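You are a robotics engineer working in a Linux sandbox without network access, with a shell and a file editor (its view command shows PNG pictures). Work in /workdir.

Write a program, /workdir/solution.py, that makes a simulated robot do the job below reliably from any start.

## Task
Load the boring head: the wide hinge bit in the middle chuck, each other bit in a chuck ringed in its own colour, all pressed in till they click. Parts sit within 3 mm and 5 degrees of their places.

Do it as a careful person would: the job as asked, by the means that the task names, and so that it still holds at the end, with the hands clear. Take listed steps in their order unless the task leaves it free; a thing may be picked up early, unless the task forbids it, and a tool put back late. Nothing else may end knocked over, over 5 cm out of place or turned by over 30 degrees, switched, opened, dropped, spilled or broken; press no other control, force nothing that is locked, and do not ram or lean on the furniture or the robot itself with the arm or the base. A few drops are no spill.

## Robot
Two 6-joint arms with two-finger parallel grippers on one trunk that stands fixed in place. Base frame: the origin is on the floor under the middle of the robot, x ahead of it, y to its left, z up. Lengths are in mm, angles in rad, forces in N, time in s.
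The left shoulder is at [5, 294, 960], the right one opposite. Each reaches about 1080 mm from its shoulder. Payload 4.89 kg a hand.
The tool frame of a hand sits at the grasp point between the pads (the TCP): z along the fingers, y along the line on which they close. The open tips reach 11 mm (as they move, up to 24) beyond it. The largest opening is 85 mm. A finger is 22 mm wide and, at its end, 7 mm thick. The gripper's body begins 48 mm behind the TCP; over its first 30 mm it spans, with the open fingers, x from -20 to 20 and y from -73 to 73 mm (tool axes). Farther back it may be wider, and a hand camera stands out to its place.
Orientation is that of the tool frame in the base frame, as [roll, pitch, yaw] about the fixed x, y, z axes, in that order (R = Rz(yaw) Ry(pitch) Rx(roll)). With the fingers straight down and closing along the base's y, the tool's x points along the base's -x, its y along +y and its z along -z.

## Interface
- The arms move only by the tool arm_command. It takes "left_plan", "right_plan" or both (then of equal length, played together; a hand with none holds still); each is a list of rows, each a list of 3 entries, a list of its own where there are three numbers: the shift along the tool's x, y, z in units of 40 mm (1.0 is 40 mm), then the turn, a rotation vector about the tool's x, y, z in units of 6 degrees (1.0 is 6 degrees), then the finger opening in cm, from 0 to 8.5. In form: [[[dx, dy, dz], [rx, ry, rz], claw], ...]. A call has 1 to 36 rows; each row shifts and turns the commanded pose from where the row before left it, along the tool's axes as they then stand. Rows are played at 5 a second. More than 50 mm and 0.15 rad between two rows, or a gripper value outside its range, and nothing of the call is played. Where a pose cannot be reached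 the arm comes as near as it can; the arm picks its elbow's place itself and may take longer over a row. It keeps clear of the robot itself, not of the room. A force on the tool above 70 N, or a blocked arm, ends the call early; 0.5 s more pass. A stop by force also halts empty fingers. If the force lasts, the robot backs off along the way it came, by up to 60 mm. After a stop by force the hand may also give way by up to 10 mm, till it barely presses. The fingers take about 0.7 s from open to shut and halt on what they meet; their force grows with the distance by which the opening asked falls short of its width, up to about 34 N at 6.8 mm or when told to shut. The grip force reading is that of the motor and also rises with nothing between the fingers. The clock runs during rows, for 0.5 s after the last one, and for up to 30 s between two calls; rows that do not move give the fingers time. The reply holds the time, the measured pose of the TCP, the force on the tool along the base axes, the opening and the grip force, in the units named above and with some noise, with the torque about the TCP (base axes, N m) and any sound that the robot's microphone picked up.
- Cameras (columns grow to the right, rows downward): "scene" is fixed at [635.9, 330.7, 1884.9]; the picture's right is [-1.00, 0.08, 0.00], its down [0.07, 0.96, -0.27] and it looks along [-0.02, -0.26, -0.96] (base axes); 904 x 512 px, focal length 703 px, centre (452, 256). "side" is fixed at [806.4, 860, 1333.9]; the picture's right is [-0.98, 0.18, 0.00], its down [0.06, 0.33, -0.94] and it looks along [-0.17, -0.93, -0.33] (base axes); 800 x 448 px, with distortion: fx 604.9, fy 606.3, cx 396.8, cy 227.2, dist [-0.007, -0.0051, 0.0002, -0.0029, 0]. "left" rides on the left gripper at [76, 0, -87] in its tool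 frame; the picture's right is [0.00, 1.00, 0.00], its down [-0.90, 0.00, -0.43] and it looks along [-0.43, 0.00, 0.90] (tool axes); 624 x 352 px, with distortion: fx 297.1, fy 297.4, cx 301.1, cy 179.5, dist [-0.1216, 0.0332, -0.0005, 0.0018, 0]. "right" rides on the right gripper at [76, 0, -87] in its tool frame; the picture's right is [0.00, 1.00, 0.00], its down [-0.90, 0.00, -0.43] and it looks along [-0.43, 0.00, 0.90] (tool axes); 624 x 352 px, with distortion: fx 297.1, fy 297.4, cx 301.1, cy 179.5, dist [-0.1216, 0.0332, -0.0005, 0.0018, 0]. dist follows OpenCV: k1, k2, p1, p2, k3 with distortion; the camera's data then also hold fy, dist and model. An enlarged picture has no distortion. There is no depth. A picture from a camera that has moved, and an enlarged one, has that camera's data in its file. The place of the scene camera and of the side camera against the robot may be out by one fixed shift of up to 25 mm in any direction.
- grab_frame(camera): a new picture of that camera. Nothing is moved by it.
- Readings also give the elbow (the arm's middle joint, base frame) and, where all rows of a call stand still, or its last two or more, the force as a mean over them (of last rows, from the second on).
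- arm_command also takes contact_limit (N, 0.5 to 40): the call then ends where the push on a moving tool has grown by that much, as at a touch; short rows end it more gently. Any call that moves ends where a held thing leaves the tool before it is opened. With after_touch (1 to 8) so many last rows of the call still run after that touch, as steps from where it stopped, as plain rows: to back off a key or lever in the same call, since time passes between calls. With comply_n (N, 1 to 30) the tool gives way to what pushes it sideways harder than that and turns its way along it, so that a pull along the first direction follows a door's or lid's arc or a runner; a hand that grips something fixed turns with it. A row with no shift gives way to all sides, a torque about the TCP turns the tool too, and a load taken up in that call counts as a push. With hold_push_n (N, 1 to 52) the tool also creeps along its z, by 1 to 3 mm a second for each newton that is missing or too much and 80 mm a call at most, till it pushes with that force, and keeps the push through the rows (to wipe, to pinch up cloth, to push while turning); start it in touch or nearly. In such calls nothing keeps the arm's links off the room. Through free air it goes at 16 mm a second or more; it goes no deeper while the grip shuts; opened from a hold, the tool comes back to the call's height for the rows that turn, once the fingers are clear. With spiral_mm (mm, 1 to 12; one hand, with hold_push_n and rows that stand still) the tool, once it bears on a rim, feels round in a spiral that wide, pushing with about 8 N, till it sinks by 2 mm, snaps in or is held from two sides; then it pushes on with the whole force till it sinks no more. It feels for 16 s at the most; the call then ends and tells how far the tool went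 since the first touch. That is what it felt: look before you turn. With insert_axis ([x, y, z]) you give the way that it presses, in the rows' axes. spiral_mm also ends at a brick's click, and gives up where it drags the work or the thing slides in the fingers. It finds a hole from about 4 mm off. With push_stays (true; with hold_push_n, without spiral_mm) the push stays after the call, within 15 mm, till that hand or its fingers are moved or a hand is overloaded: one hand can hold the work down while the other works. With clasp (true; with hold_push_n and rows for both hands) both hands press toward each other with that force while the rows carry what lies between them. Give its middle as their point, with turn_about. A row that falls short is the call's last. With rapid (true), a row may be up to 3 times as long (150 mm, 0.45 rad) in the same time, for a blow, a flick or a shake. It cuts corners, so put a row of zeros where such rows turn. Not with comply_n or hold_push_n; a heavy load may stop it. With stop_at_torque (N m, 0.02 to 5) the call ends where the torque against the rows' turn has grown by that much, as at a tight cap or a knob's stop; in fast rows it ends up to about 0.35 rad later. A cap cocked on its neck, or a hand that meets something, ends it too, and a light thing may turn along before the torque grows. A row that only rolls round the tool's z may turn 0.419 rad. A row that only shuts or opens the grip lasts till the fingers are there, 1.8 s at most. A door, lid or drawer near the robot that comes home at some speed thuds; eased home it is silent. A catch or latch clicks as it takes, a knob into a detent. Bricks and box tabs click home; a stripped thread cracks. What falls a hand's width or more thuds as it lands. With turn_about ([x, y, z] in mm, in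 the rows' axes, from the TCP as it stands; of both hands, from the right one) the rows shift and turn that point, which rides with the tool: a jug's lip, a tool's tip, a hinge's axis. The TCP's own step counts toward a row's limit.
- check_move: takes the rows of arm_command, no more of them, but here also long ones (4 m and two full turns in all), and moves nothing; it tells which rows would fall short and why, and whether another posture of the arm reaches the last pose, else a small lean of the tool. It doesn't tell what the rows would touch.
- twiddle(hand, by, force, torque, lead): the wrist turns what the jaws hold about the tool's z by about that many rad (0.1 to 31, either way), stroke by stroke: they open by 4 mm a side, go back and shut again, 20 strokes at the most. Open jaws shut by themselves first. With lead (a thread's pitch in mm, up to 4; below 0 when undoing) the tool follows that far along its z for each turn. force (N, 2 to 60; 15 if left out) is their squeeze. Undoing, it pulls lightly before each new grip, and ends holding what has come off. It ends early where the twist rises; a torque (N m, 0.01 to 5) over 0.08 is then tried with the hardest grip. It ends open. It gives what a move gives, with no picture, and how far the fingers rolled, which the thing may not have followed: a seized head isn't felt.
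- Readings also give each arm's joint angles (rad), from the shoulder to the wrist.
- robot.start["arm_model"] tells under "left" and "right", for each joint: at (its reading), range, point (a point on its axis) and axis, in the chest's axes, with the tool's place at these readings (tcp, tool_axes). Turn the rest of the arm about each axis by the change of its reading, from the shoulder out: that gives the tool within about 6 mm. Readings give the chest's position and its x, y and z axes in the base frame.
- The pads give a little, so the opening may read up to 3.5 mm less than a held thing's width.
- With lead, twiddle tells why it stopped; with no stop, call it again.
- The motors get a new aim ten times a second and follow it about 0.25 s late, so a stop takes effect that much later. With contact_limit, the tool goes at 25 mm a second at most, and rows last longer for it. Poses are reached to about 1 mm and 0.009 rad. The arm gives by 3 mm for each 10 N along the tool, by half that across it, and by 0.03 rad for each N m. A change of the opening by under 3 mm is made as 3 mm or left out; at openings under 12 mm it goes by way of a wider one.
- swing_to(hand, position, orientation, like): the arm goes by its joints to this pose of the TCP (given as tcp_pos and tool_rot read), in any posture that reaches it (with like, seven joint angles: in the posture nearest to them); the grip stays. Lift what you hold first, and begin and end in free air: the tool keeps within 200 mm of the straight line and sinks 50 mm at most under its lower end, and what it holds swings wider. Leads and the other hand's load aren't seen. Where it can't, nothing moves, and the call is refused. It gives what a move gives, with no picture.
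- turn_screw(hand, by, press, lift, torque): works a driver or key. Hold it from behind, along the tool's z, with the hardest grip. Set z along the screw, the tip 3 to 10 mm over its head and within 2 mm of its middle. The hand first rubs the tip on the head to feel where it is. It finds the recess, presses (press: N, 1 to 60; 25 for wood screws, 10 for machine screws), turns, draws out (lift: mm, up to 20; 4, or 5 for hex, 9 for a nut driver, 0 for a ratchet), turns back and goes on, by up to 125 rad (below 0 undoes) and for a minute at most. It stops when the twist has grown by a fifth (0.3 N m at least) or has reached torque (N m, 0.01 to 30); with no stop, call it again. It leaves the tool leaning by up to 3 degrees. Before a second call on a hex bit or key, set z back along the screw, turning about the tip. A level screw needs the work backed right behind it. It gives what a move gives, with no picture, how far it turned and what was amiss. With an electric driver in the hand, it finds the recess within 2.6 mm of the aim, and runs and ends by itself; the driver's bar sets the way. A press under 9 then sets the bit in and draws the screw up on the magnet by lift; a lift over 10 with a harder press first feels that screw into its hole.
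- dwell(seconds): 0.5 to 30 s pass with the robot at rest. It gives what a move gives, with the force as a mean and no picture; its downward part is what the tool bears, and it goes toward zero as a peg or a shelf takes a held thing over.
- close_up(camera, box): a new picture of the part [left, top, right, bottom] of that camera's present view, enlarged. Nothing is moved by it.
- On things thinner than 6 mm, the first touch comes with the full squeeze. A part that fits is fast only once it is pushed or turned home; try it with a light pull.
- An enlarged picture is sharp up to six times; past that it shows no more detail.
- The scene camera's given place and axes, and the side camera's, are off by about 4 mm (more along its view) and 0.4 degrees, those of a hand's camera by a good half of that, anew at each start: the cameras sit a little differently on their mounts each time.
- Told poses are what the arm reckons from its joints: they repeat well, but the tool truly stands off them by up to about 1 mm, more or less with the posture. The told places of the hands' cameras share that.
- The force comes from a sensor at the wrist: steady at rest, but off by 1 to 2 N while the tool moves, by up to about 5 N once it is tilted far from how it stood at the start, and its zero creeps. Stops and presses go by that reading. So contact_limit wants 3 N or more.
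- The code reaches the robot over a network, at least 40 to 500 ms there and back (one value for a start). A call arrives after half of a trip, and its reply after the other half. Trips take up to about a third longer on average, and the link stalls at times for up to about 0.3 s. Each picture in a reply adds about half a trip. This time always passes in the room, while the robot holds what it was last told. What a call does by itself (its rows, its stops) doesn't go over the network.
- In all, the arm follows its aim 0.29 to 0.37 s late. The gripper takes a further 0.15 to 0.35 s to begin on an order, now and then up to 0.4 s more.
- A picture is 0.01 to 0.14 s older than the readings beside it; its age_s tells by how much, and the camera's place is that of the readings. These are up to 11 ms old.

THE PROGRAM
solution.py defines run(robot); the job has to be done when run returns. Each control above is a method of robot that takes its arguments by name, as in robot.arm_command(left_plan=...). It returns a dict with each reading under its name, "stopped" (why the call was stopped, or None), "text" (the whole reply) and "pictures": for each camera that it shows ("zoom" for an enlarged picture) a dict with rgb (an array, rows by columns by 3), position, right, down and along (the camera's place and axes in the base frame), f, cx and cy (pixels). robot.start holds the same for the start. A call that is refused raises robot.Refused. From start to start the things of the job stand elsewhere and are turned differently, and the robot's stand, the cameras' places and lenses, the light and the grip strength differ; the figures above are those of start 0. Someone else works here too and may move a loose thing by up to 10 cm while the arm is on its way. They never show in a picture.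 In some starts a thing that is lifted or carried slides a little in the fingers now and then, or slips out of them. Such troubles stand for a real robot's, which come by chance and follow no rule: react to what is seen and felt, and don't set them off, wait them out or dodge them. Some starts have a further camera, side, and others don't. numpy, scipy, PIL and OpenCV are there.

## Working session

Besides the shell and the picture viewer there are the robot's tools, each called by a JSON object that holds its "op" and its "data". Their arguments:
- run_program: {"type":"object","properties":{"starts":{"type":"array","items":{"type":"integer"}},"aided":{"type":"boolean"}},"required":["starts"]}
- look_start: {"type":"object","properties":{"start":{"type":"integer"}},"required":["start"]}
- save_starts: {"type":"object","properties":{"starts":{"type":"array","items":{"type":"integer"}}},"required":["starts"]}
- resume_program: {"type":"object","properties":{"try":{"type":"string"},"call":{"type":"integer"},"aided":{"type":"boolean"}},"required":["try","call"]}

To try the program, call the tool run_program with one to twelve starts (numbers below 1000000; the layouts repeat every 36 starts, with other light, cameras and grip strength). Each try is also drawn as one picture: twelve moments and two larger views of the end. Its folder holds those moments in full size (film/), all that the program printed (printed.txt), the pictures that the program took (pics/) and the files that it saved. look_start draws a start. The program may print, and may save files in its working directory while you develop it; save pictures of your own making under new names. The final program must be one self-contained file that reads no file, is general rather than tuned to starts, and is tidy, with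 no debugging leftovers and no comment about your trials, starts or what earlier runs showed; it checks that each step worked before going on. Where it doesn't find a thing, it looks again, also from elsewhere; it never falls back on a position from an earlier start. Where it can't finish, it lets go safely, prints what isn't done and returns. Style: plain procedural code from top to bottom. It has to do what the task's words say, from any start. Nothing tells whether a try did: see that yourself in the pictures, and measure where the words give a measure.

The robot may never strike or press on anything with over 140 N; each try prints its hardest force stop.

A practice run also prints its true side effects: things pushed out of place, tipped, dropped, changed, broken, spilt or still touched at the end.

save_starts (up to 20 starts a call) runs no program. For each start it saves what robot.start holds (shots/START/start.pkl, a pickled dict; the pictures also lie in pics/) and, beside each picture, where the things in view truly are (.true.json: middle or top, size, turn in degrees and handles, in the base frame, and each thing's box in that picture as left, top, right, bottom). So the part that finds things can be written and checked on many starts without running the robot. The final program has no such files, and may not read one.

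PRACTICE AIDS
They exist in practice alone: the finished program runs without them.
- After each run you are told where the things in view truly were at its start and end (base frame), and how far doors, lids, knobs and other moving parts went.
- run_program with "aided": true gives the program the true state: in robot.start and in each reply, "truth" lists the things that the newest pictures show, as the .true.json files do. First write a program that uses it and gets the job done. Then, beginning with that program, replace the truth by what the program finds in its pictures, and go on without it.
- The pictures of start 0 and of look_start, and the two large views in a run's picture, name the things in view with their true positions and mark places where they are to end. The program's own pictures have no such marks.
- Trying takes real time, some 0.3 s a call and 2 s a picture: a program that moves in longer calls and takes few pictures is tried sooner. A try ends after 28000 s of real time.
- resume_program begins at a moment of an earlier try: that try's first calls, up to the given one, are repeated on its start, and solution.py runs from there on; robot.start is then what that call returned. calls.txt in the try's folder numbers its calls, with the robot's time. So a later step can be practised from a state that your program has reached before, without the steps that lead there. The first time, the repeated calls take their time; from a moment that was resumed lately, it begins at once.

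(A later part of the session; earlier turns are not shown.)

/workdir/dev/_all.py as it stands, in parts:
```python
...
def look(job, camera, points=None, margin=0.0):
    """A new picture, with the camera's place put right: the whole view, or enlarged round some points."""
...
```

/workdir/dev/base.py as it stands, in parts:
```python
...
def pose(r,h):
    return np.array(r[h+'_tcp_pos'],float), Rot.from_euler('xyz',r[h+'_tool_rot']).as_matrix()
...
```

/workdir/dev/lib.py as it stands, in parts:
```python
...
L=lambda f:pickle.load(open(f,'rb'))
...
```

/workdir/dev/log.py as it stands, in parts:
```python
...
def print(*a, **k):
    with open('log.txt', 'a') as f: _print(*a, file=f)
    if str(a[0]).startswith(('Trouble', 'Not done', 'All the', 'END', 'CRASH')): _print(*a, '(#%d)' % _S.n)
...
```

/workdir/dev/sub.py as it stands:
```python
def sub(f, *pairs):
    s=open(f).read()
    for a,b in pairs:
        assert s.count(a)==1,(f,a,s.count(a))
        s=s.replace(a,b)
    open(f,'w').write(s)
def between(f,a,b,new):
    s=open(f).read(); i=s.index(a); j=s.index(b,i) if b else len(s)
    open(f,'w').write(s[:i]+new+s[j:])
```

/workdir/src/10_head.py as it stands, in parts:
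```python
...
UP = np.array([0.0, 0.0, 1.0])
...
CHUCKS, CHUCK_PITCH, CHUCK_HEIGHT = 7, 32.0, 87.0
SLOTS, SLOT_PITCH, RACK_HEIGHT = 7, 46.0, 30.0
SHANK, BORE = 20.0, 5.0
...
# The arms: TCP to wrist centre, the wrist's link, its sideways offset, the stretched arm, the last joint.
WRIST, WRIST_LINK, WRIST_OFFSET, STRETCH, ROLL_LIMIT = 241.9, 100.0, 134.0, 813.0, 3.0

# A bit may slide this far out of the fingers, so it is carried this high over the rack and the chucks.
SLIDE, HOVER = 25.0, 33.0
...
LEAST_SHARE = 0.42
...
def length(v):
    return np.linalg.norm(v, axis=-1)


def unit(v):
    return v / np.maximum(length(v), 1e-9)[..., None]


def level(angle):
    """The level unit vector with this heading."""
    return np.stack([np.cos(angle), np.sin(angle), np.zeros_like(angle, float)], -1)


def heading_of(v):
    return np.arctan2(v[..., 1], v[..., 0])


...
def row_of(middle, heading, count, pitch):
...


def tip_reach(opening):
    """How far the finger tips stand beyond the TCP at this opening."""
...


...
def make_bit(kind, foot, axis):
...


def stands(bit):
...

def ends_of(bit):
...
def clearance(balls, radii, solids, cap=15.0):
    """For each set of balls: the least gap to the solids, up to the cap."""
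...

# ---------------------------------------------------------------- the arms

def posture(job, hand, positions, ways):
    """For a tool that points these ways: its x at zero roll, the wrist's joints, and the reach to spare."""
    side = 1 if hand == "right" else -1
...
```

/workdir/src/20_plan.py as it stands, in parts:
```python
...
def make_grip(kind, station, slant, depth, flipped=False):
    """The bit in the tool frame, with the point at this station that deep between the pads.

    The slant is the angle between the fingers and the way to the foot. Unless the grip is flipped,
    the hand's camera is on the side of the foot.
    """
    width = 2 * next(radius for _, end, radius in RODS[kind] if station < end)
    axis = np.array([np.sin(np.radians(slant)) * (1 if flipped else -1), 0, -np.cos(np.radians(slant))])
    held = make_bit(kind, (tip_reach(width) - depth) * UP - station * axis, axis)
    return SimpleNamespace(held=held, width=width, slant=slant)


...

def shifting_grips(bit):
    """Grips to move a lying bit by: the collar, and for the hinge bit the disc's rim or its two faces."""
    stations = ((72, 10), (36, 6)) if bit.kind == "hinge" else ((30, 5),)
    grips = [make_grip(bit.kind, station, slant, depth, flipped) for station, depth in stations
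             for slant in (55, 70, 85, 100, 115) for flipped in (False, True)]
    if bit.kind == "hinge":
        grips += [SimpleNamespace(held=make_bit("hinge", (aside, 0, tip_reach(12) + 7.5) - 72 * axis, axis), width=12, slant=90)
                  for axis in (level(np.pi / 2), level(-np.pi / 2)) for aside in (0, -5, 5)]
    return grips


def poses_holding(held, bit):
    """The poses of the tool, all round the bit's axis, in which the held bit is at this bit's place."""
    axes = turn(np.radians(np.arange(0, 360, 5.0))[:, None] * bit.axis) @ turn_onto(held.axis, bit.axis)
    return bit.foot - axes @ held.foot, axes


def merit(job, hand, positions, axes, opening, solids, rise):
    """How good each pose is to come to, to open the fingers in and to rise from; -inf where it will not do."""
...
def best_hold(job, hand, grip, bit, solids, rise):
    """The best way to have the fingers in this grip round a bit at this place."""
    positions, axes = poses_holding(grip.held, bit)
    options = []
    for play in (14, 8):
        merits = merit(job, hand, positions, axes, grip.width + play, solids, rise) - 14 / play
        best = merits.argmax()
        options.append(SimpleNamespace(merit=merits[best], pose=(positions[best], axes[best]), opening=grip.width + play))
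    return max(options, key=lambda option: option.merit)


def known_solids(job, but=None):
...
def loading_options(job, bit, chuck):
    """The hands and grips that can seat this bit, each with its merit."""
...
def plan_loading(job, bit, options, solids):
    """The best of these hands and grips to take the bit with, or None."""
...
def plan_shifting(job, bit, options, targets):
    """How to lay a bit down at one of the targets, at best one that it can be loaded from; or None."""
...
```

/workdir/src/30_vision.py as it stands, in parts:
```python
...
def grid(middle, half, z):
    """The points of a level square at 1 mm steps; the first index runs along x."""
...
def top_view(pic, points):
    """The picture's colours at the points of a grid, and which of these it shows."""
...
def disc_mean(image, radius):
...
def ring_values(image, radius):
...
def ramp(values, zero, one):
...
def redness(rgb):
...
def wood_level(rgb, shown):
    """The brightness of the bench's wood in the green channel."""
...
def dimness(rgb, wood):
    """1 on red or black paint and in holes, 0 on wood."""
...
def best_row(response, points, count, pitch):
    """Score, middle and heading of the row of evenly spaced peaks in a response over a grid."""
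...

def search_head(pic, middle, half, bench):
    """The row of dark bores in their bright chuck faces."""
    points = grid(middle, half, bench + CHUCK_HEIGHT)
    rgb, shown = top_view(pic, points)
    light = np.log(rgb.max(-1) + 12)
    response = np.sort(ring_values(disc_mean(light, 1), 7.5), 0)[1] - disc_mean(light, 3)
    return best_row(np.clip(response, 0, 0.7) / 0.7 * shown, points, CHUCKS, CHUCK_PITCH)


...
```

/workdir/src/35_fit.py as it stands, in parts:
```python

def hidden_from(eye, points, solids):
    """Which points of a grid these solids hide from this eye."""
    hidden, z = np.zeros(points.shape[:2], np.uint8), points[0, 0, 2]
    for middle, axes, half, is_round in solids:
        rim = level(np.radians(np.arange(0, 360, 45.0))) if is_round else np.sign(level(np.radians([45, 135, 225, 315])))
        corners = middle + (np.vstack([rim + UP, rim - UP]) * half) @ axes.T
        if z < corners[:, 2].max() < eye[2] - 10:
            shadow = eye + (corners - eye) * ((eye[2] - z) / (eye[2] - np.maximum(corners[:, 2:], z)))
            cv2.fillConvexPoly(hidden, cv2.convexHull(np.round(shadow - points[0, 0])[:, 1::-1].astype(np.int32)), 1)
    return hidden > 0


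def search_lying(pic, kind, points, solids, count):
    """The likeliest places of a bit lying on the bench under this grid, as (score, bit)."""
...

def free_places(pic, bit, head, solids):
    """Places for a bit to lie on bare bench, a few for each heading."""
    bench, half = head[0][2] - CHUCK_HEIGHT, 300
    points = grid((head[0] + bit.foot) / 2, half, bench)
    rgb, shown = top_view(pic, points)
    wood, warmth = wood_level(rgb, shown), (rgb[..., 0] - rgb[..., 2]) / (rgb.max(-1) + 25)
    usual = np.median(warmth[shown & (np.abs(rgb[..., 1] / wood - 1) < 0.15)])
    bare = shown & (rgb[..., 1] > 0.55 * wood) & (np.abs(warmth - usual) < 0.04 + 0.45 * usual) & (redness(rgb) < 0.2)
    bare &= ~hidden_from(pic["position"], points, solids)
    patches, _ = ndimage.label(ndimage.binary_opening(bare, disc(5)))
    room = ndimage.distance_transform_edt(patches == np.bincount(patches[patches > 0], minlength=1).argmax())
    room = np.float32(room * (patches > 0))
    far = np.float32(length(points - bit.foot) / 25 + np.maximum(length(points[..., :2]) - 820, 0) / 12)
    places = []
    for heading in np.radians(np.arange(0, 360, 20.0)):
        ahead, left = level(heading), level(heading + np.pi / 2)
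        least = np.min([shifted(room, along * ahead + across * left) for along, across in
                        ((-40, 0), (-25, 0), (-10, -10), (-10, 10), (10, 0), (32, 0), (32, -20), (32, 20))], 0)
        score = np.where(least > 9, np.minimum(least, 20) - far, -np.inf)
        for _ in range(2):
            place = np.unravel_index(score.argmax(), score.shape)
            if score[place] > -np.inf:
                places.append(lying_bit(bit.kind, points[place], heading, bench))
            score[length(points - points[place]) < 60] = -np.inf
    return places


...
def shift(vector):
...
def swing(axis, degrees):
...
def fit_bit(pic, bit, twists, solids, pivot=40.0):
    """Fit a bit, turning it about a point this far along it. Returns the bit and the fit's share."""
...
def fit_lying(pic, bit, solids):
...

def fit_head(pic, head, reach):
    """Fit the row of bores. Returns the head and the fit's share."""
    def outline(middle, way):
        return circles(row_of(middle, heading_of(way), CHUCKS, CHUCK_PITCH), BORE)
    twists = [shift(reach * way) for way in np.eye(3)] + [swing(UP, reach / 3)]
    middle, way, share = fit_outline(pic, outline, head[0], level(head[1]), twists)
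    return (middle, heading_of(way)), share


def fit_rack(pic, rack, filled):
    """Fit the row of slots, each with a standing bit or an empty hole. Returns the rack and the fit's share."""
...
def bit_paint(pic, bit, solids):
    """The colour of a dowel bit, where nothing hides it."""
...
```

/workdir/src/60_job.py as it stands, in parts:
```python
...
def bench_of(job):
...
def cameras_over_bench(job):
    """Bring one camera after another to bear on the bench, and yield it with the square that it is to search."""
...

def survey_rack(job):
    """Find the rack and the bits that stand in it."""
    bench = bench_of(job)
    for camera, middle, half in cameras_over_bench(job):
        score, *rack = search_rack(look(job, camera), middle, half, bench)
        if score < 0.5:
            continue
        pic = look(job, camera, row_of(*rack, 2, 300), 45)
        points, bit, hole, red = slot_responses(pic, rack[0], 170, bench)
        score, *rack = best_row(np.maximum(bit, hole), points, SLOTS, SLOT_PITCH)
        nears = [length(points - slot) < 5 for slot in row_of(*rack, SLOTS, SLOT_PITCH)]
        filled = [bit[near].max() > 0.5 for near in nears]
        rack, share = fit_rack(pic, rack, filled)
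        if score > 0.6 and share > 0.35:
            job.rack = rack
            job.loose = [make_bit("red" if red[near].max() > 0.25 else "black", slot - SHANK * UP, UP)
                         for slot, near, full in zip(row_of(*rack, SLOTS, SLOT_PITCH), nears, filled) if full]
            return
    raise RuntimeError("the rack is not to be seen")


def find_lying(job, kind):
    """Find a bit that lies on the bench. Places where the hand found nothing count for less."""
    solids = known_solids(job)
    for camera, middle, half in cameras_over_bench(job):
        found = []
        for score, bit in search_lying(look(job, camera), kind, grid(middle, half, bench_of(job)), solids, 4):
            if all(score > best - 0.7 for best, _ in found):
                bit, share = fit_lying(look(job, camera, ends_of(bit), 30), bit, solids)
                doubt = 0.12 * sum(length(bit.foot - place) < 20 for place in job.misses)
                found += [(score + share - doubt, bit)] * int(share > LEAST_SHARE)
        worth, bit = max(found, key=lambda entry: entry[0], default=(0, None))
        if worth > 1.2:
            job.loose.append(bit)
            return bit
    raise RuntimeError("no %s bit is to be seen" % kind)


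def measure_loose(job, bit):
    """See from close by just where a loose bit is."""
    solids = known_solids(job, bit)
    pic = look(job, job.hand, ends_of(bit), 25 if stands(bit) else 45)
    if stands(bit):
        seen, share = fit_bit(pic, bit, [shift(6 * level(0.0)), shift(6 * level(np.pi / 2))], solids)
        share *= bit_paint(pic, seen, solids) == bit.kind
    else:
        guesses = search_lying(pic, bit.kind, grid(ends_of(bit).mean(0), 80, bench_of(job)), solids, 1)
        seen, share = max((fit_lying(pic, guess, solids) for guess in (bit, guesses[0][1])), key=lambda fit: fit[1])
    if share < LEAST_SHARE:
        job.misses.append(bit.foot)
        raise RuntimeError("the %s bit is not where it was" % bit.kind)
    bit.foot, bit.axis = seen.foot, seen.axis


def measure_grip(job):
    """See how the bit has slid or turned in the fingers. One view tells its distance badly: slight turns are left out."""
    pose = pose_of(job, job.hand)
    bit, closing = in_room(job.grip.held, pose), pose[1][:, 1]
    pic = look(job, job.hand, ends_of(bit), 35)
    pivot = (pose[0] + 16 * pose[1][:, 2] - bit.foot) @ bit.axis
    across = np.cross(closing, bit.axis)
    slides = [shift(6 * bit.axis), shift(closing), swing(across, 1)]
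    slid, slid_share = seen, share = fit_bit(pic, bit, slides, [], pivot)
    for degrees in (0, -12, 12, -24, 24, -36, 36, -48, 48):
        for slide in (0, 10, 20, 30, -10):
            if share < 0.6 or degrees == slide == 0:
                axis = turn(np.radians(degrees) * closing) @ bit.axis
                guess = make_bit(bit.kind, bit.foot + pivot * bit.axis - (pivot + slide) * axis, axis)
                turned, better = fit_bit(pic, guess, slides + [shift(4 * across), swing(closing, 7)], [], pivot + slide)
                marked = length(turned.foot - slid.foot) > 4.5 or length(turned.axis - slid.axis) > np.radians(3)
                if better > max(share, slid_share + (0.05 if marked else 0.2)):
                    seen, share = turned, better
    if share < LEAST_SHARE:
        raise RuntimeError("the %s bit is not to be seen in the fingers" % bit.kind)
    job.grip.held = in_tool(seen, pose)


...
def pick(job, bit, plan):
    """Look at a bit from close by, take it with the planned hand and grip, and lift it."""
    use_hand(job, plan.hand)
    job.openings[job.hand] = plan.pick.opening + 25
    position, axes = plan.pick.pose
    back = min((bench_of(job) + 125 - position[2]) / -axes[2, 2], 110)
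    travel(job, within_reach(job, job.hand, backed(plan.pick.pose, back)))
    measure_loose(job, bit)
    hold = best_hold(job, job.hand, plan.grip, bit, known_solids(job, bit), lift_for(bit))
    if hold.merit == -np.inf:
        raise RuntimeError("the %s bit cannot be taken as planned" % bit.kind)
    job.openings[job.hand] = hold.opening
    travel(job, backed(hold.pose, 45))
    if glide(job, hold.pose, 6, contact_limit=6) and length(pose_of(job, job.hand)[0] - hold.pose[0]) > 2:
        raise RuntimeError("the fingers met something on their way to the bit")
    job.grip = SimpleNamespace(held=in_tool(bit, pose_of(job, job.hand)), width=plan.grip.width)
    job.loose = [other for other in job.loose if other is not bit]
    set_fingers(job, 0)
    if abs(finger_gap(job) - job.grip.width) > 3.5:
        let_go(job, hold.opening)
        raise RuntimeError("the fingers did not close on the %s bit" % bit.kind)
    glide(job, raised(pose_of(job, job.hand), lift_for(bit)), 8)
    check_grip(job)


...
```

```bash
cd /workdir && cp -r src /workdir/dev/src_v20 && python3 - <<'E'
exec(open('dev/sub.py').read())
V='src/30_vision.py'; F='src/35_fit.py'; Jb='src/60_job.py'; P='src/20_plan.py'; H='src/10_head.py'
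between(V,'def search_head(','def hidden_from(','''def bore_response(pic, points):
    """Over a grid on the chucks' tops: how like a dark bore in a bright face."""
    rgb, shown = top_view(pic, points)
    light = np.log(rgb.max(-1) + 12)
    return ramp(np.sort(ring_values(disc_mean(light, 1), 7.5), 0)[1] - disc_mean(light, 3), 0, 0.7) * shown


def search_head(pic, middle, half, bench):
    points = grid(middle, half, bench + CHUCK_HEIGHT)
    return best_row(bore_response(pic, points), points, CHUCKS, CHUCK_PITCH)


def slot_responses(pic, points):
    """Over a grid: how like the underside of an upright dowel bit's collar, how like an empty hole, and how red."""
    rgb, shown = top_view(pic, points)
    wood = wood_level(rgb, shown)
    collar = [top_view(pic, points + rise * UP)[0] for rise in (2, 10, 18)]
    bit = np.mean([ring_values(dimness(layer, wood), 6.7).mean(0) for layer in collar], 0)
    bit = bit - 1.2 * np.maximum(ring_values(dimness(rgb, wood), 14).mean(0) - 0.15, 0)
    red = disc_mean(np.mean([redness(layer) for layer in collar], 0), 7)
    light = np.log(rgb[..., 1] + 12)
    hole = (np.sort(ring_values(light, 8.5), 0)[2] - disc_mean(light, 3)) / 0.7
    return np.clip(bit, 0, 1) * shown, np.clip(hole, 0, 1) * shown, red


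def search_rack(pic, middle, half, bench):
    """The rack's row of slots, each with a standing bit or an empty hole: score, rack, and the kind in each slot."""
    points = grid(middle, half, bench + RACK_HEIGHT)
    bit, hole, red = slot_responses(pic, points)
    score, *rack = best_row(np.maximum(bit, hole), points, SLOTS, SLOT_PITCH)
    nears = [length(points - slot) < 5 for slot in row_of(*rack, SLOTS, SLOT_PITCH)]
    return score, rack, [None if (bit * near).max() < 0.5 else "red" if (red * near).max() > 0.25 else "black" for near in nears]


''')
sub(F,('''def free_places(''','''def search_standing(pic, kind, points, solids):
    """The likeliest place of a dowel bit that stands on its foot on this grid, as (score, bit)."""
    bit, _, red = slot_responses(pic, points + SHANK * UP)
    score = bit * ((red > 0.25) == (kind == "red")) * ~hidden_from(pic["position"], points + 30 * UP, solids)
    place = np.unravel_index(score.argmax(), score.shape)
    return float(score[place]), make_bit(kind, points[place], UP)


def free_places('''))
between(Jb,'def survey_rack(','def measure_loose(','''def survey_rack(job):
    """Find the rack and the bits that stand in it."""
    for camera, middle, half in cameras_over_bench(job):
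        score, rack, _ = search_rack(look(job, camera), middle, half, bench_of(job))
        if score > 0.5:
            pic = look(job, camera, row_of(*rack, 2, 300), 45)
            score, rack, kinds = search_rack(pic, rack[0], 170, bench_of(job))
            rack, share = fit_rack(pic, rack, kinds)
            if score > 0.6 and share > 0.35:
                job.rack = rack
                job.loose = [make_bit(kind, slot - SHANK * UP, UP)
                             for kind, slot in zip(kinds, row_of(*rack, SLOTS, SLOT_PITCH)) if kind]
                return
    raise RuntimeError("the rack is not to be seen")


def find_stray(job, kind):
    """Find a bit that lies or stands on the bench or on the rack. Places that led to nothing count for less."""
    solids = known_solids(job)
    for camera, middle, half in cameras_over_bench(job):
        pic, guesses, found = look(job, camera), [], []
        for points in (grid(middle, half, bench_of(job)), grid(job.rack[0], 170, job.rack[0][2])):
            guesses += search_lying(pic, kind, points, solids, 4)
            guesses += [search_standing(pic, kind, points, solids)] if kind != "hinge" else []
        for score, bit in sorted(guesses, key=lambda guess: -guess[0]):
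            if rests_on(bit, solids) and score > max([0.3] + [best - 0.7 for best, _ in found]):
                bit, share = fit_loose(look(job, camera, ends_of(bit), 30), bit, solids)
                doubt = 0.12 * sum(length(bit.foot - place) < 20 for place in job.misses)
                found += [(score + share - doubt, bit)] * int(share > LEAST_SHARE)
        worth, bit = max(found, key=lambda entry: entry[0], default=(0, None))
        if worth > 1.2:
            job.loose.append(bit)
            return bit
    raise RuntimeError("no %s bit is to be seen" % kind)


''')
E
grep -n "fit_lying\|find_lying\|slot_responses" src/*.py dev/log.py; ls runs/020_start27/p*.pkl | tr '\n' ' ' | sed 's#runs/020_start27/##g'; grep -n "LOAD 0" -A14 runs/020_start27/log.txt | head -16 | cut -c1-200; grep -n "LOAD 1 call 116" -A12 runs/020_start31/log.txt | head -16 | cut -c1-200;  grep -n "LOAD 0" -A5 runs/020_start23/log.txt | head -6 | cut -c1-200
```

```text
src/30_vision.py:104:def slot_responses(pic, middle, half, bench):
src/30_vision.py:121:    points, bit, hole, _ = slot_responses(pic, middle, half, bench)
src/35_fit.py:197:def fit_lying(pic, bit, solids):
src/60_job.py:70:        points, bit, hole, red = slot_responses(pic, rack[0], 170, bench)
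src/60_job.py:83:def find_lying(job, kind):
src/60_job.py:90:                bit, share = fit_lying(look(job, camera, ends_of(bit), 30), bit, solids)
src/60_job.py:109:        seen, share = max((fit_lying(pic, guess, solids) for guess in (bit, guesses[0][1])), key=lambda fit: fit[1])
src/60_job.py:300:    bits = [bit for bit in job.loose if bit.kind == kind] or [find_lying(job, kind)]
p003.pkl p004.pkl p006.pkl p007.pkl p010.pkl p011.pkl p013.pkl p014.pkl p016.pkl p022.pkl p029.pkl p036.pkl p038.pkl p044.pkl p052.pkl p060.pkl p062.pkl p068.pkl p075.pkl p083.pkl p085.pkl p095.pkl p096.pkl p098.pkl p104.pkl p111.pkl p118.pkl p120.pkl p126.pkl p134.pkl p141.pkl p143.pkl p144.pkl p145.pkl p146.pkl p147.pkl p149.pkl p150.pkl p151.pkl p152.pkl p153.pkl p155.pkl p156.pkl p157.pkl p158.pkl p159.pkl p161.pkl p162.pkl p163.pkl p164.pkl p165.pkl p167.pkl p168.pkl p169.pkl p170.pkl p171.pkl p173.pkl p174.pkl p175.pkl p176.pkl p177.pkl p179.pkl p180.pkl p181.pkl p182.pkl p183.pkl p186.pkl p187.pkl p188.pkl p189.pkl p190.pkl p193.pkl p194.pkl p195.pkl p196.pkl p197.pkl p200.pkl p201.pkl p202.pkl p203.pkl p204.pkl p205.pkl p206.pkl p208.pkl p209.pkl p210.pkl p211.pkl p212.pkl p214.pkl p215.pkl p216.pkl p217.pkl p218.pkl p220.pkl p221.pkl p222.pkl p223.pkl p224.pkl p226.pkl p227.pkl p228.pkl p229.pkl p230.pkl p232.pkl p235.pkl p236.pkl p237.pkl p238.pkl p239.pkl p240.pkl p241.pkl p243.pkl p244.pkl p245.pkl p246.pkl p247.pkl p249.pkl p250.pkl p251.pkl p252.pkl p253.pkl p255.pkl p256.pkl p257.pkl p258.pkl p259.pkl p261.pkl p262.pkl p263.pkl p264.pkl p265.pkl p267.pkl p268.pkl p269.pkl p270.pkl p271.pkl p273.pkl p274.pkl p275.pkl p276.pkl p277.pkl p280.pkl p281.pkl p282.pkl p283.pkl p284.pkl p287.pkl p288.pkl p289.pkl p290.pkl p291.pkl p294.pkl p295.pkl p296.pkl p297.pkl p298.pkl p299.pkl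 p300.pkl p302.pkl p303.pkl p304.pkl p305.pkl p306.pkl p308.pkl p309.pkl p310.pkl p311.pkl p312.pkl p314.pkl p315.pkl p316.pkl p317.pkl p318.pkl p320.pkl p321.pkl p322.pkl p323.pkl p324.pkl p326.pkl p327.pkl p328.pkl p329.pkl p330.pkl p332.pkl p333.pkl p334.pkl p335.pkl p336.pkl p339.pkl p340.pkl p341.pkl p342.pkl p343.pkl p346.pkl p347.pkl p348.pkl p349.pkl p350.pkl p353.pkl p354.pkl p355.pkl p356.pkl p357.pkl p358.pkl p359.pkl p361.pkl p362.pkl p363.pkl p364.pkl p365.pkl p367.pkl p368.pkl p369.pkl p370.pkl p371.pkl p373.pkl p374.pkl p375.pkl p376.pkl p377.pkl p379.pkl p380.pkl p381.pkl p382.pkl p383.pkl p385.pkl p386.pkl p387.pkl p388.pkl p389.pkl p391.pkl p392.pkl p393.pkl p394.pkl p395.pkl p398.pkl p399.pkl p400.pkl p401.pkl p402.pkl p405.pkl p406.pkl p407.pkl p408.pkl p409.pkl p412.pkl p413.pkl p414.pkl p415.pkl p416.pkl p417.pkl p418.pkl p420.pkl p421.pkl p422.pkl p423.pkl p424.pkl p426.pkl p427.pkl p428.pkl p429.pkl p430.pkl p432.pkl p433.pkl p434.pkl p435.pkl p436.pkl p438.pkl p439.pkl p440.pkl p441.pkl p442.pkl p444.pkl p447.pkl p448.pkl p449.pkl p450.pkl p451.pkl p452.pkl p453.pkl p455.pkl p456.pkl p457.pkl p458.pkl p459.pkl p461.pkl p462.pkl p463.pkl p464.pkl p465.pkl p467.pkl p468.pkl p469.pkl p470.pkl p471.pkl p473.pkl p474.pkl p475.pkl p476.pkl p477.pkl p479.pkl p480.pkl p481.pkl p482.pkl p483.pkl p485.pkl p486.pkl p487.pkl p488.pkl p489.pkl p492.pkl p493.pkl p494.pkl p495.pkl p496.pkl p499.pkl p500.pkl p501.pkl p502.pkl p503.pkl p506.pkl p507.pkl p508.pkl p509.pkl p510.pkl p511.pkl p512.pkl p514.pkl p515.pkl p516.pkl p517.pkl p518.pkl p520.pkl p521.pkl p522.pkl p523.pkl p524.pkl p526.pkl p527.pkl p528.pkl p529.pkl p530.pkl p532.pkl p533.pkl p534.pkl p535.pkl p536.pkl p538.pkl p539.pkl p540.pkl p541.pkl p542.pkl p544.pkl p545.pkl p546.pkl p547.pkl p548.pkl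 p551.pkl p552.pkl p553.pkl p554.pkl p555.pkl p558.pkl p559.pkl p560.pkl p561.pkl p562.pkl p565.pkl p566.pkl p567.pkl p568.pkl p569.pkl p571.pkl p581.pkl p588.pkl p595.pkl p609.pkl 205:LOAD 0 call 141 real 373
206-   #142 t279 l rows 25 at [ 402.8  450.  1262. ] az-177/t0 err [2.8 0.6 2. ] F [-0.3 -1.  -0.1] w 21.5/0  
207-   lying [(0.77, array([ 970.2, -259.6,  909. ])), (0.75, array([ 913.7, -233.6,  909. ])), (0.74, array([ 983.2, -304.1,  909. ])), (0.74, array([ 872.6, -249.2,  909. ]))]
208-   fit #144 red share 0.15 foot [ 967.2 -266.3  908.5] moved [-3.  -6.7 -0.5] turned 0.7 head 174 slope 0.7 TRUTH black err [ 188.1 -280.3  -98. ] tilt 0
209-   fit #145 red share 0.10 foot [ 912.4 -235.2  908.8] moved [-1.3 -1.6 -0.2] turned 0.4 head -42 slope 0.0 TRUTH black err [ 201.4 -279.7  -98.2] tilt 0
210-   fit #146 red share 0.07 foot [ 983.1 -304.1  908.6] moved [-0.1 -0.  -0.4] turned 2.5 head 130 slope 0.8 TRUTH black err [ 218.  -291.9  -97.8] tilt 0
211-   fit #147 red share 0.09 foot [ 874.9 -246.2  909.6] moved [2.3 3.1 0.5] turned 0.7 head -6 slope -0.7 TRUTH black err [ 174.  -268.4  -97.9] tilt 0
212-   #148 t289 l rows 21 at [ 694.7  133.8 1125.8] az-15/t5 err [-0.5 -0.4  0.4] F [-0.4 -0.6 -0.4] w 85.3/0  
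213-   lying [(0.87, array([754.6, 172.8, 909. ])), (0.8, array([844.7, 201.5, 909. ])), (0.75, array([904. , -66.4, 909. ])), (0.74, array([835.3, -18.4, 909. ]))]
214-   fit #150 red share 0.28 foot [753.4 178.  909.5] moved [-1.2  5.2  0.5] turned 5.9 head 12 slope -0.4 TRUTH hinge err [-5.1 24.2 -2.8] tilt 80
215-   fit #151 red share 0.16 foot [844.  195.4 908.9] moved [-0.7 -6.1 -0.1] turned 1.8 head -164 slope 0.2 TRUTH hinge err [ 9.2 22.4 -2.9] tilt 80
216-   fit #152 red share 0.20 foot [898.7 -71.3 908.4] moved [-5.3 -4.9 -0.6] turned 6.9 head 137 slope 0.7 TRUTH red d err [107.9 -85.5 -98.1] tilt 0
217-   fit #153 red share 0.18 foot [838.1 -19.2 909.6] moved [ 2.8 -0.8  0.6] turned 2.8 head -33 slope 0.5 TRUTH red d err [108.9 -81.7 -97.1] tilt 0
218-   #154 t293 l rows 9 at [ 752.6  224.8 1117.4] az-5/t15 err [ 0.3  0.3 -0.2] F [-0.5 -0.6 -0.3] w 85.3/0  
219-   lying [(0.76, array([758.1, 186.7, 909. ])), (0.74, array([819.5, 169.2, 909. ])), (0.71, array([883.2, 189. , 909. ])), (0.7, array([1006.6,   59.9,  909. ]))]
--
133:LOAD 1 call 116 real 301
134-   rack #118 [685.6 144.1 930.3] 41.73 share 0.49 ooooxoo []
135-RACK (array([685.6, 144.1, 930.3]), np.float64(0.7284091018495492)) [('red', array([719.9, 174.7, 910.3]))]
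136-   lying [(0.85, array([1005.6,  198.3,  909.3])), (0.82, array([1113.1,   90.8,  909.3])), (0.79, array([712.3,  65.2, 909.3])), (0.76, array([776.9,  89.9, 909.3]))]
137-   fit #120 black share 0.23 foot [1005.8  194.8  909.2] moved [ 0.2 -3.5 -0.1] turned 2.2 head -46 slope 0.0 TRUTH red d err [181.2  35.7 -97.8] tilt 1
138-   fit #121 black share 0.22 foot [1111.7   90.2  908.9] moved [-1.3 -0.6 -0.5] turned 1.5 head 137 slope 0.5 TRUTH red d err [231.2 -13.9 -97.8] tilt 1
139-   fit #122 black share 0.32 foot [715.7  66.4 910.1] moved [3.4 1.2 0.8] turned 1.0 head 18 slope -1.0 TRUTH black err [ 17.1   5.5 -29.6] tilt 0
140-   fit #123 black share 0.27 foot [774.4  86.2 908.7] moved [-2.5 -3.7 -0.6] turned 4.6 head -161 slope -0.1 TRUTH black err [  1.3   0.1 -30.3] tilt 0
141-   #124 t238 l rows 21 at [ 694.7  134.9 1125.2] az-14/t5 err [-0.6  0.6 -0.5] F [-0.1  0.3 -1.6] w 85.2/0  
142-   lying [(0.78, array([842.1, 166.8, 909.3])), (0.74, array([903.1, -67.3, 909.3])), (0.74, array([763. , 116.5, 909.3])), (0.73, array([833.4, -19.2, 909.3]))]
143-   fit #126 black share 0.26 foot [843.9 164.4 909. ] moved [ 1.8 -2.4 -0.4] turned 2.1 head -146 slope 0.8 TRUTH hinge err [19.3  0.3 -2.5] tilt 80
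144-   fit #127 black share 0.17 foot [896.4 -70.5 907.8] moved [-6.7 -3.2 -1.5] turned 5.2 head 139 slope 0.7 TRUTH red d err [104.8 -85.7 -98.7] tilt 0
145-   fit #128 black share 0.32 foot [763.9 117.5 908.4] moved [ 0.9  1.1 -1. ] turned 4.0 head 38 slope 0.8 TRUTH hinge err [ 2.8 -0.2 -3.1] tilt 80
162:LOAD 0 call 142 real 383
163-   #143 t292 r rows 23 at [ 401.6 -449.5 1260.3] az-168/t0 err [ 1.5 -0.1  0.4] F [ 0.3  0.5 -0.3] w 21.6/0  
164-   lying [(0.92, array([721.2,  -8.5, 908.9])), (0.78, array([639.3, -56.3, 908.9])), (0.72, array([721.8, -40.4, 908.9])), (0.7, array([ 662.3, -110.4,  908.9]))]
165-   fit #145 red share 0.60 foot [719.7  -9.4 909.2] moved [-1.5 -0.9  0.3] turned 1.1 head -143 slope -0.5 TRUTH red d err [ 0.3  1.  -0.2] tilt 90
166-Trouble: there is no way to take the red bit
167-   #147 t301 r rows 4 at [ 401.4 -449.6 1305.1] az-168/t0 err [-0.3 -0.1 -0.2] F [0.1 0.6 0.1] w 21.6/0  Traceback (most recent call last):
  File "<stdin>", line 3, in <module>
  File "<string>", line 8, in between
ValueError: substring not found
```

```bash
cd /workdir && python3 - <<'E'
exec(open('dev/sub.py').read())
V='src/30_vision.py'; F='src/35_fit.py'; Jb='src/60_job.py'; P='src/20_plan.py'; H='src/10_head.py'
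between(V,'def search_head(',None,'''def bore_response(pic, points):
    """Over a grid on the chucks' tops: how like a dark bore in a bright face."""
    rgb, shown = top_view(pic, points)
    light = np.log(rgb.max(-1) + 12)
    return ramp(np.sort(ring_values(disc_mean(light, 1), 7.5), 0)[1] - disc_mean(light, 3), 0, 0.7) * shown


def search_head(pic, middle, half, bench):
    points = grid(middle, half, bench + CHUCK_HEIGHT)
    return best_row(bore_response(pic, points), points, CHUCKS, CHUCK_PITCH)


def slot_responses(pic, points):
    """Over a grid: how like the underside of an upright dowel bit's collar, how like an empty hole, and how red."""
    rgb, shown = top_view(pic, points)
    wood = wood_level(rgb, shown)
    collar = [top_view(pic, points + rise * UP)[0] for rise in (2, 10, 18)]
    bit = np.mean([ring_values(dimness(layer, wood), 6.7).mean(0) for layer in collar], 0)
    bit = bit - 1.2 * np.maximum(ring_values(dimness(rgb, wood), 14).mean(0) - 0.15, 0)
    red = disc_mean(np.mean([redness(layer) for layer in collar], 0), 7)
    light = np.log(rgb[..., 1] + 12)
    hole = (np.sort(ring_values(light, 8.5), 0)[2] - disc_mean(light, 3)) / 0.7
    return np.clip(bit, 0, 1) * shown, np.clip(hole, 0, 1) * shown, red


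def search_rack(pic, middle, half, bench):
    """The rack's row of slots, each with a standing bit or an empty hole: score, rack, and the kind in each slot."""
    points = grid(middle, half, bench + RACK_HEIGHT)
    bit, hole, red = slot_responses(pic, points)
    score, *rack = best_row(np.maximum(bit, hole), points, SLOTS, SLOT_PITCH)
    nears = [length(points - slot) < 5 for slot in row_of(*rack, SLOTS, SLOT_PITCH)]
    return score, rack, [None if (bit * near).max() < 0.5 else "red" if (red * near).max() > 0.25 else "black" for near in nears]
''')
sub(F,('''def free_places(''','''def search_standing(pic, kind, points, solids):
    """The likeliest place of a dowel bit that stands on its foot on this grid, as (score, bit)."""
    bit, _, red = slot_responses(pic, points + SHANK * UP)
    score = bit * ((red > 0.25) == (kind == "red")) * ~hidden_from(pic["position"], points + 30 * UP, solids)
    place = np.unravel_index(score.argmax(), score.shape)
    return float(score[place]), make_bit(kind, points[place], UP)


def free_places('''))
between(F,'def fit_lying(','def fit_head(','''def fit_loose(pic, bit, solids):
    """Fit a bit that stands upright at a known height, or one that lies."""
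    if stands(bit):
        return fit_bit(pic, bit, [shift(6 * level(0.0)), shift(6 * level(np.pi / 2))], solids)
    twists = [shift(5 * level(0.0)), shift(5 * level(np.pi / 2)), shift(2.5 * UP),
              swing(UP, 6.5), swing(unit(np.cross(UP, bit.axis)), 4)]
    return fit_bit(pic, bit, twists, solids)


''')
sub(H,('''

# ---------------------------------------------------------------- the arms
''','''

def rests_on(bit, solids):
    """Whether a bit is next to these solids without being in them."""
    return -2 < clearance(bit.foot + np.outer(np.arange(0, 79, 13), bit.axis), 0, solids) < 12


# ---------------------------------------------------------------- the arms
'''))
between(Jb,'def survey_rack(','def measure_grip(','''def survey_rack(job):
    """Find the rack and the bits that stand in it."""
    for camera, middle, half in cameras_over_bench(job):
        score, rack, _ = search_rack(look(job, camera), middle, half, bench_of(job))
        if score > 0.5:
            pic = look(job, camera, row_of(*rack, 2, 300), 45)
            score, rack, kinds = search_rack(pic, rack[0], 170, bench_of(job))
            rack, share = fit_rack(pic, rack, kinds)
            if score > 0.6 and share > 0.35:
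                job.rack = rack
                job.loose = [make_bit(kind, slot - SHANK * UP, UP)
                             for kind, slot in zip(kinds, row_of(*rack, SLOTS, SLOT_PITCH)) if kind]
                return
    raise RuntimeError("the rack is not to be seen")


def find_stray(job, kind):
    """Find a bit that lies or stands on the bench or on the rack. Places that led to nothing count for less."""
    solids = known_solids(job)
    for camera, middle, half in cameras_over_bench(job):
        pic, guesses, found = look(job, camera), [], []
        for points in (grid(middle, half, bench_of(job)), grid(job.rack[0], 170, job.rack[0][2])):
            guesses += search_lying(pic, kind, points, solids, 4)
            guesses += [search_standing(pic, kind, points, solids)] if kind != "hinge" else []
        for score, bit in sorted(guesses, key=lambda guess: -guess[0]):
            if rests_on(bit, solids) and score > max([0.3] + [best - 0.7 for best, _ in found]):
                bit, share = fit_loose(look(job, camera, ends_of(bit), 30), bit, solids)
                doubt = 0.12 * sum(length(bit.foot - place) < 20 for place in job.misses)
                found += [(score + share - doubt, bit)] * int(share > LEAST_SHARE)
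        worth, bit = max(found, key=lambda entry: entry[0], default=(0, None))
        if worth > 1.2:
            job.loose.append(bit)
            return bit
    raise RuntimeError("no %s bit is to be seen" % kind)


def measure_loose(job, bit):
    """See from close by just where a loose bit is."""
    solids, guesses = known_solids(job, bit), [bit]
    pic = look(job, job.hand, ends_of(bit), 25 if stands(bit) else 45)
    if not stands(bit):
        support = bench_of(job) + RACK_HEIGHT * (bit.foot[2] > job.rack[0][2])
        guesses += [search_lying(pic, bit.kind, grid(ends_of(bit).mean(0), 80, support), solids, 1)[0][1]]
    seen, share = max((fit_loose(pic, guess, solids) for guess in guesses), key=lambda fit: fit[1])
    if share < LEAST_SHARE or bit.kind not in ("hinge", bit_paint(pic, seen, solids)):
        job.misses.append(bit.foot)
        raise RuntimeError("the %s bit is not where it was" % bit.kind)
    bit.foot, bit.axis = seen.foot, seen.axis


''')
E
cat > dev/t17.py <<'E'
exec(open('/workdir/dev/lib.py').read())
def J(run,n):
    d=L(f'/workdir/runs/{run}/j{n:03d}.pkl'); return SimpleNamespace(**d)
def PP(run,n):
    p=L(f'/workdir/runs/{run}/p{n:03d}.pkl'); p['rgb']=cv2.imdecode(p['rgb'],1); return p
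for run,ns,kind in (('020_start27',(143,149,155,161),'red'),('020_start31',(119,125,131,137),'black'),('020_start23',(144,),'red')):
    for n in ns:
        job=J(run,n); pic=PP(run,n); solids=known_solids(job)
        print(run,n,pic['rgb'].shape,[(t['name'][:5],t['centre'],t['tilt']) for t in pic['truth'] if 'dowel' in t['name'] and t['centre'][2]<1000])
        t=time.time()
        for points in (grid(job.head[0],380,bench_of(job)),grid(job.rack[0],170,job.rack[0][2])):
            for k in ('red','black'):
                s,b=search_standing(pic,k,points,solids); print('    stand',k,round(s,2),b.foot,rests_on(b,solids))
            print('    ly',[(round(s,2),b.foot.round(0).tolist(),bool(rests_on(b,solids))) for s,b in search_lying(pic,kind,points,solids,4)])
        print(round(time.time()-t,1))
E
python3 dev/t17.py
```

```text
020_start27 143 (512, 904, 3) [('red d', [758.0, 181.0, 969.0], 0)]
    stand red 1.0 [765.4  188.59 900.01] False
    stand black 0.79 [1149.4    42.59  900.01] True
    ly [(0.77, [970.0, -260.0, 909.0], True), (0.75, [914.0, -234.0, 909.0], True), (0.74, [983.0, -304.0, 909.0], True), (0.74, [873.0, -249.0, 909.0], True)]
    stand red 1.0 [759.54 180.44 930.01] True
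    stand black 0.78 [794.54 157.44 930.01] False
    ly [(0.78, [738.0, 163.0, 939.0], True), (0.76, [794.0, 201.0, 939.0], True), (0.74, [774.0, 160.0, 939.0], True), (0.73, [734.0, 191.0, 939.0], True)]
2.5
020_start27 149 (352, 624, 3) [('red d', [758.0, 181.0, 969.0], 0)]
    stand red 0.8 [773.4  184.59 900.01] True
    stand black 0.89 [1159.4   435.59  900.01] True
    ly [(0.87, [755.0, 173.0, 909.0], True), (0.8, [832.0, 199.0, 909.0], True), (0.78, [809.0, -120.0, 909.0], True), (0.76, [1022.0, 68.0, 909.0], True)]
    stand red 0.78 [757.54 180.44 930.01] True
    stand black 0.84 [862.54 222.44 930.01] False
    ly [(0.9, [735.0, 176.0, 939.0], True), (0.79, [807.0, 197.0, 939.0], True), (0.73, [801.0, 168.0, 939.0], True), (0.73, [846.0, 71.0, 939.0], False)]
2.5
020_start27 155 (352, 624, 3) [('red d', [758.0, 181.0, 969.0], 0)]
    stand red 0.81 [ 906.4  -224.41  900.01] True
    stand black 0.82 [1089.4  -310.41  900.01] True
    ly [(0.78, [758.0, 187.0, 909.0], False), (0.76, [819.0, 169.0, 909.0], False), (0.75, [873.0, -162.0, 909.0], True), (0.75, [998.0, -12.0, 909.0], True)]
    stand red 0.69 [758.54 180.44 930.01] True
    stand black 0.94 [920.54  71.44 930.01] False
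    ly [(0.77, [742.0, 196.0, 939.0], True), (0.75, [809.0, 152.0, 939.0], True), (0.73, [804.0, 177.0, 939.0], True), (0.68, [663.0, 48.0, 939.0], True)]
2.3
020_start27 161 (352, 624, 3) [('red d', [758.0, 181.0, 969.0], 0)]
    stand red 0.85 [ 901.4  -239.41  900.01] True
    stand black 0.84 [1061.4   -18.41  900.01] True
    ly [(0.92, [777.0, 188.0, 909.0], True), (0.87, [882.0, 234.0, 909.0], True), (0.82, [971.0, -310.0, 909.0], True), (0.78, [795.0, -131.0, 909.0], True)]
    stand red 0.82 [756.54 181.44 930.01] True
    stand black 0.84 [785.54 104.44 930.01] True
    ly [(0.95, [748.0, 176.0, 939.0], True), (0.86, [848.0, 227.0, 939.0], True), (0.75, [801.0, 219.0, 939.0], True), (0.74, [816.0, 189.0, 939.0], True)]
2.4
020_start31 119 (512, 904, 3) [('red d', [720.0, 175.0, 949.0], 0), ('black', [736.0, 73.0, 939.0], 0)]
    stand red 0.85 [1078.34  371.58  900.33] True
    stand black 0.91 [740.34  74.58 900.33] True
    ly [(0.85, [1006.0, 198.0, 909.0], True), (0.82, [1113.0, 91.0, 909.0], True), (0.79, [712.0, 65.0, 909.0], False), (0.76, [777.0, 90.0, 909.0], True)]
    stand red 0.97 [711.58 168.11 930.33] True
    stand black 0.92 [726.58  70.11 930.33] False
    ly [(0.76, [764.0, 85.0, 939.0], True), (0.75, [748.0, 110.0, 939.0], False), (0.75, [826.0, 162.0, 939.0], False), (0.74, [709.0, 89.0, 939.0], False)]
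2.3
020_start31 125 (352, 624, 3) [('red d', [720.0, 175.0, 949.0], 0), ('black', [736.0, 73.0, 939.0], 0)]
    stand red 0.47 [986.34 124.58 900.33] True
    stand black 0.95 [1111.34  435.58  900.33] True
    ly [(0.83, [998.0, 198.0, 909.0], True), (0.81, [1105.0, 92.0, 909.0], True), (0.81, [1040.0, 198.0, 909.0], True), (0.81, [1142.0, 169.0, 909.0], True)]
    stand red 0.94 [713.58 173.11 930.33] False
    stand black 0.92 [786.58 -18.89 930.33] False
    ly [(0.74, [820.0, 160.0, 939.0], False), (0.74, [705.0, 96.0, 939.0], False), (0.74, [747.0, 119.0, 939.0], False), (0.71, [764.0, 57.0, 939.0], False)]
2.4
020_start31 131 (352, 624, 3) [('red d', [720.0, 175.0, 949.0], 0), ('black', [736.0, 73.0, 939.0], 0)]
    stand red 0.72 [ 908.34 -226.42  900.33] True
    stand black 0.83 [976.34 353.58 900.33] True
    ly [(0.82, [1003.0, 204.0, 909.0], True), (0.82, [1107.0, 100.0, 909.0], True), (0.8, [1135.0, 160.0, 909.0], True), (0.8, [1064.0, 224.0, 909.0], True)]
    stand red 0.94 [716.58 179.11 930.33] False
    stand black 0.74 [729.58  93.11 930.33] False
    ly [(0.79, [721.0, 110.0, 939.0], False), (0.75, [749.0, 132.0, 939.0], False), (0.74, [825.0, 164.0, 939.0], False), (0.74, [742.0, 44.0, 939.0], False)]
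2.5
020_start31 137 (352, 624, 3) [('red d', [720.0, 175.0, 949.0], 0), ('black', [736.0, 73.0, 939.0], 0)]
    stand red 0.85 [ 905.34 -242.42  900.33] True
    stand black 0.86 [1061.34  -18.42  900.33] True
    ly [(0.79, [771.0, -111.0, 909.0], True), (0.78, [718.0, 59.0, 909.0], False), (0.78, [746.0, -115.0, 909.0], True), (0.76, [963.0, 3.0, 909.0], True)]
    stand red 0.82 [705.58 167.11 930.33] True
    stand black 0.88 [775.58 102.11 930.33] True
    ly [(0.79, [697.0, 72.0, 939.0], False), (0.75, [700.0, 166.0, 939.0], False), (0.74, [808.0, 174.0, 939.0], False), (0.74, [764.0, 79.0, 939.0], True)]
2.5
020_start23 144 (512, 904, 3) [('red d', [688.0, -34.0, 909.0], 90)]
    stand red 0.57 [697.81 -24.04 899.88] True
    stand black 0.86 [1019.81  240.96  899.88] True
    ly [(0.92, [721.0, -9.0, 909.0], True), (0.78, [639.0, -56.0, 909.0], True), (0.72, [722.0, -40.0, 909.0], False), (0.7, [662.0, -110.0, 909.0], False)]
    stand red 0.56 [695.96 -20.51 929.88] True
    stand black 0.86 [625.96 -17.51 929.88] False
    ly [(0.98, [719.0, -5.0, 939.0], True), (0.8, [639.0, -57.0, 939.0], True), (0.69, [665.0, -17.0, 939.0], False), (0.68, [721.0, -35.0, 939.0], True)]
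2.4
```

```bash
cd /workdir && python3 - <<'E'
exec(open('dev/sub.py').read())
H='src/10_head.py'
between(H,'def rests_on(','\n\n# ---------------------------------------------------------------- the arms','''def rests_on(bit, solids):
    """Whether a bit is clear of these solids and has one of them right under its collar."""
    under = bit.foot + 30 * bit.axis - (33 if stands(bit) else 13) * UP
    return clearance(under[None], 0, solids) < 0 < clearance(bit.foot + np.outer(np.arange(3, 79, 15), bit.axis), 0, solids)
''')
E
cat > dev/t18.py <<'E'
exec(open('/workdir/dev/lib.py').read())
E,Fu=[],[]
for d in sorted(glob.glob('/workdir/runs/015_*')+glob.glob('/workdir/runs/020_*')):
    e,f=[],[]
    for fn in sorted(glob.glob(d+'/p*.pkl'))[:60]:
        p=L(fn)
        if p['position'][2]<1700 or not 690<p['f']<720 and p['f']>800: continue
        j=SimpleNamespace(**L(fn.replace('/p','/j')))
        if not j.rings: continue
        p['rgb']=cv2.imdecode(p['rgb'],1)
        pts=grid(j.head[0],100,j.head[0][2]); r=bore_response(p,pts)
        for c,ch in enumerate(row_of(*j.head,7,32)):
            (f if c in j.placed else e).append(r[length(pts-ch)<3].max())
    print(d[-11:],len(e),len(f),'empty min %.2f'%min(e),'full max %.2f'%max(f+[0]))
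E
python3 dev/t18.py
```

```text
015_start10 9 12 empty min 1.00 full max 0.19
015_start11 10 18 empty min 1.00 full max 0.07
015_start12 10 18 empty min 1.00 full max 0.07
015_start13 10 18 empty min 1.00 full max 0.03
015_start14 9 12 empty min 1.00 full max 0.00
015_start15 9 12 empty min 1.00 full max 0.20
015_start16 10 18 empty min 1.00 full max 0.09
015_start17 17 60 empty min 1.00 full max 0.15
015_start18 10 18 empty min 1.00 full max 0.19
015_start19 10 18 empty min 1.00 full max 0.14
015_start20 10 18 empty min 1.00 full max 0.32
/015_start7 10 18 empty min 1.00 full max 0.18
020_start21 17 18 empty min 1.00 full max 0.22
020_start22 14 21 empty min 1.00 full max 0.52
020_start23 47 93 empty min 1.00 full max 0.26
020_start24 17 18 empty min 1.00 full max 0.14
020_start25 12 30 empty min 1.00 full max 0.11
020_start26 16 19 empty min 1.00 full max 0.20
020_start27 13 8 empty min 1.00 full max 0.20
020_start28 29 62 empty min 1.00 full max 0.25
020_start29 19 37 empty min 1.00 full max 0.16
020_start30 12 30 empty min 1.00 full max 0.04
020_start31 19 16 empty min 1.00 full max 0.39
020_start32 17 18 empty min 1.00 full max 0.25
```

```bash
cd /workdir && python3 - <<'E'
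exec(open('dev/sub.py').read())
V='src/30_vision.py'; F='src/35_fit.py'; Jb='src/60_job.py'; P='src/20_plan.py'; H='src/10_head.py'
between(P,'def shifting_grips(','def poses_holding(','''def shifting_grips(bit):
    """Grips to move a bit by: the collar or the disc's rim, the disc's two faces, or a dowel bit's two ends."""
    hinge = bit.kind == "hinge"
    grips = [make_grip(bit.kind, station, slant, depth, flipped) for station, depth in (((72, 10), (36, 6)) if hinge else ((30, 5),))
             for slant in (55, 70, 85, 100, 115) for flipped in (False, True)]
    station, width, beyond = (72, 12, 7.5) if hinge else (39.5, 79, -5)
    return grips + [SimpleNamespace(held=make_bit(bit.kind, (aside, 0, tip_reach(width) + beyond) - station * axis, axis), width=width)
                    for axis in (level(np.pi / 2), level(-np.pi / 2)) for aside in (0, -5, 5)]


''')
sub(P,('return SimpleNamespace(held=held, width=width, slant=slant)','return SimpleNamespace(held=held, width=width)'),
('''    for play in (14, 8):
        merits = merit(job, hand, positions, axes, grip.width + play, solids, rise) - 14 / play
''','''    for play in np.minimum((14, 8), WIDEST - grip.width):
        merits = merit(job, hand, positions, axes, grip.width + play, solids, rise) - 14 / play
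'''))
sub(H,('''# A bit may slide''','''WIDEST = 85.0

# A bit may slide'''),('ROLL_LIMIT = 241.9, 100.0, 134.0, 813.0, 3.0\n\n','ROLL_LIMIT = 241.9, 100.0, 134.0, 813.0, 3.0\n'))
sub(Jb,('job.openings[job.hand] = plan.pick.opening + 25','job.openings[job.hand] = min(plan.pick.opening + 25, WIDEST)'))
E
grep -n "slant\b" src/*.py | grep "\.slant"; grep -n "85" src/*.py
cat > dev/t19.py <<'E'
exec(open('/workdir/dev/lib.py').read())
def J(run,n):
    d=L(f'/workdir/runs/{run}/j{n:03d}.pkl'); return SimpleNamespace(**d)
def PP(run,n):
    p=L(f'/workdir/runs/{run}/p{n:03d}.pkl'); p['rgb']=cv2.imdecode(p['rgb'],1); return p
def desc(R): return 'az%.0f/t%.0f' % (np.degrees(heading_of(R[:, 2])), np.degrees(np.arccos(np.clip(-R[2, 2], -1, 1))))
for run,n,bit,ch in (('020_start23',144,L('runs/020_start23/b145.pkl')[4],0),('020_start27',143,make_bit('red',np.array([758,181,930.]),UP),0),('020_start31',119,make_bit('black',np.array([736,73,900.]),UP),1)):
    job=J(run,n); pic=PP(run,n); job.loose.append(bit); solids=known_solids(job,bit)
    opts=loading_options(job,bit,ch); plan=plan_loading(job,bit,opts,solids)
    print(run,len(opts),plan and (plan.merit,plan.hand,plan.grip.held.axis,desc(plan.pick.pose[1])))
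    t=time.time(); pl=free_places(pic,bit,job.head,solids); s=plan_shifting(job,bit,opts,pl)
    print(len(pl),s and (s.merit,s.hand,s.grip.width,s.grip.held.foot,desc(s.pick.pose[1]),s.pick.merit,s.target.foot,s.target.axis),time.time()-t)
E
python3 dev/t19.py
```

```text
src/10_head.py:32:WIDEST = 85.0
src/20_plan.py:29:             for slant in (55, 70, 85, 100, 115) for flipped in (False, True)]
src/50_move.py:149:    merits = merit(job, hand, positions, axes, 85, known_solids(job), 20)
src/60_job.py:15:    job.openings[hand] = 85.0
src/60_job.py:19:        position, share = fit_fingers(pic, pose, 85.0)
src/60_job.py:57:            job.openings[hand] = 85.0
src/60_job.py:339:        job.openings[hand] = 85.0
020_start23 6 None
36 None 3.4718704223632812
020_start27 8 (np.float64(-5.962589578076855), 'left', array([-0.5 ,  0.  , -0.87]), 'az-10/t30')
36 (np.float64(-54.13635906293812), 'left', 18, array([-28.19,   0.  ,  29.55]), 'az-100/t70', np.float64(-6.94864619084842), array([667.7 ,  15.29, 909.01]), array([-1.,  0.,  0.])) 4.74911904335022
020_start31 8 (np.float64(-10.503403225253425), 'left', array([-0.5 ,  0.  , -0.87]), 'az-45/t30')
36 (np.float64(-59.966437986614395), 'right', 18, array([-24.57,   0.  ,  36.5 ]), 'az-40/t55', np.float64(-8.276277167867935), array([ 807.67, -124.71,  909.33]), array([-1.,  0.,  0.])) 4.6416051387786865
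```

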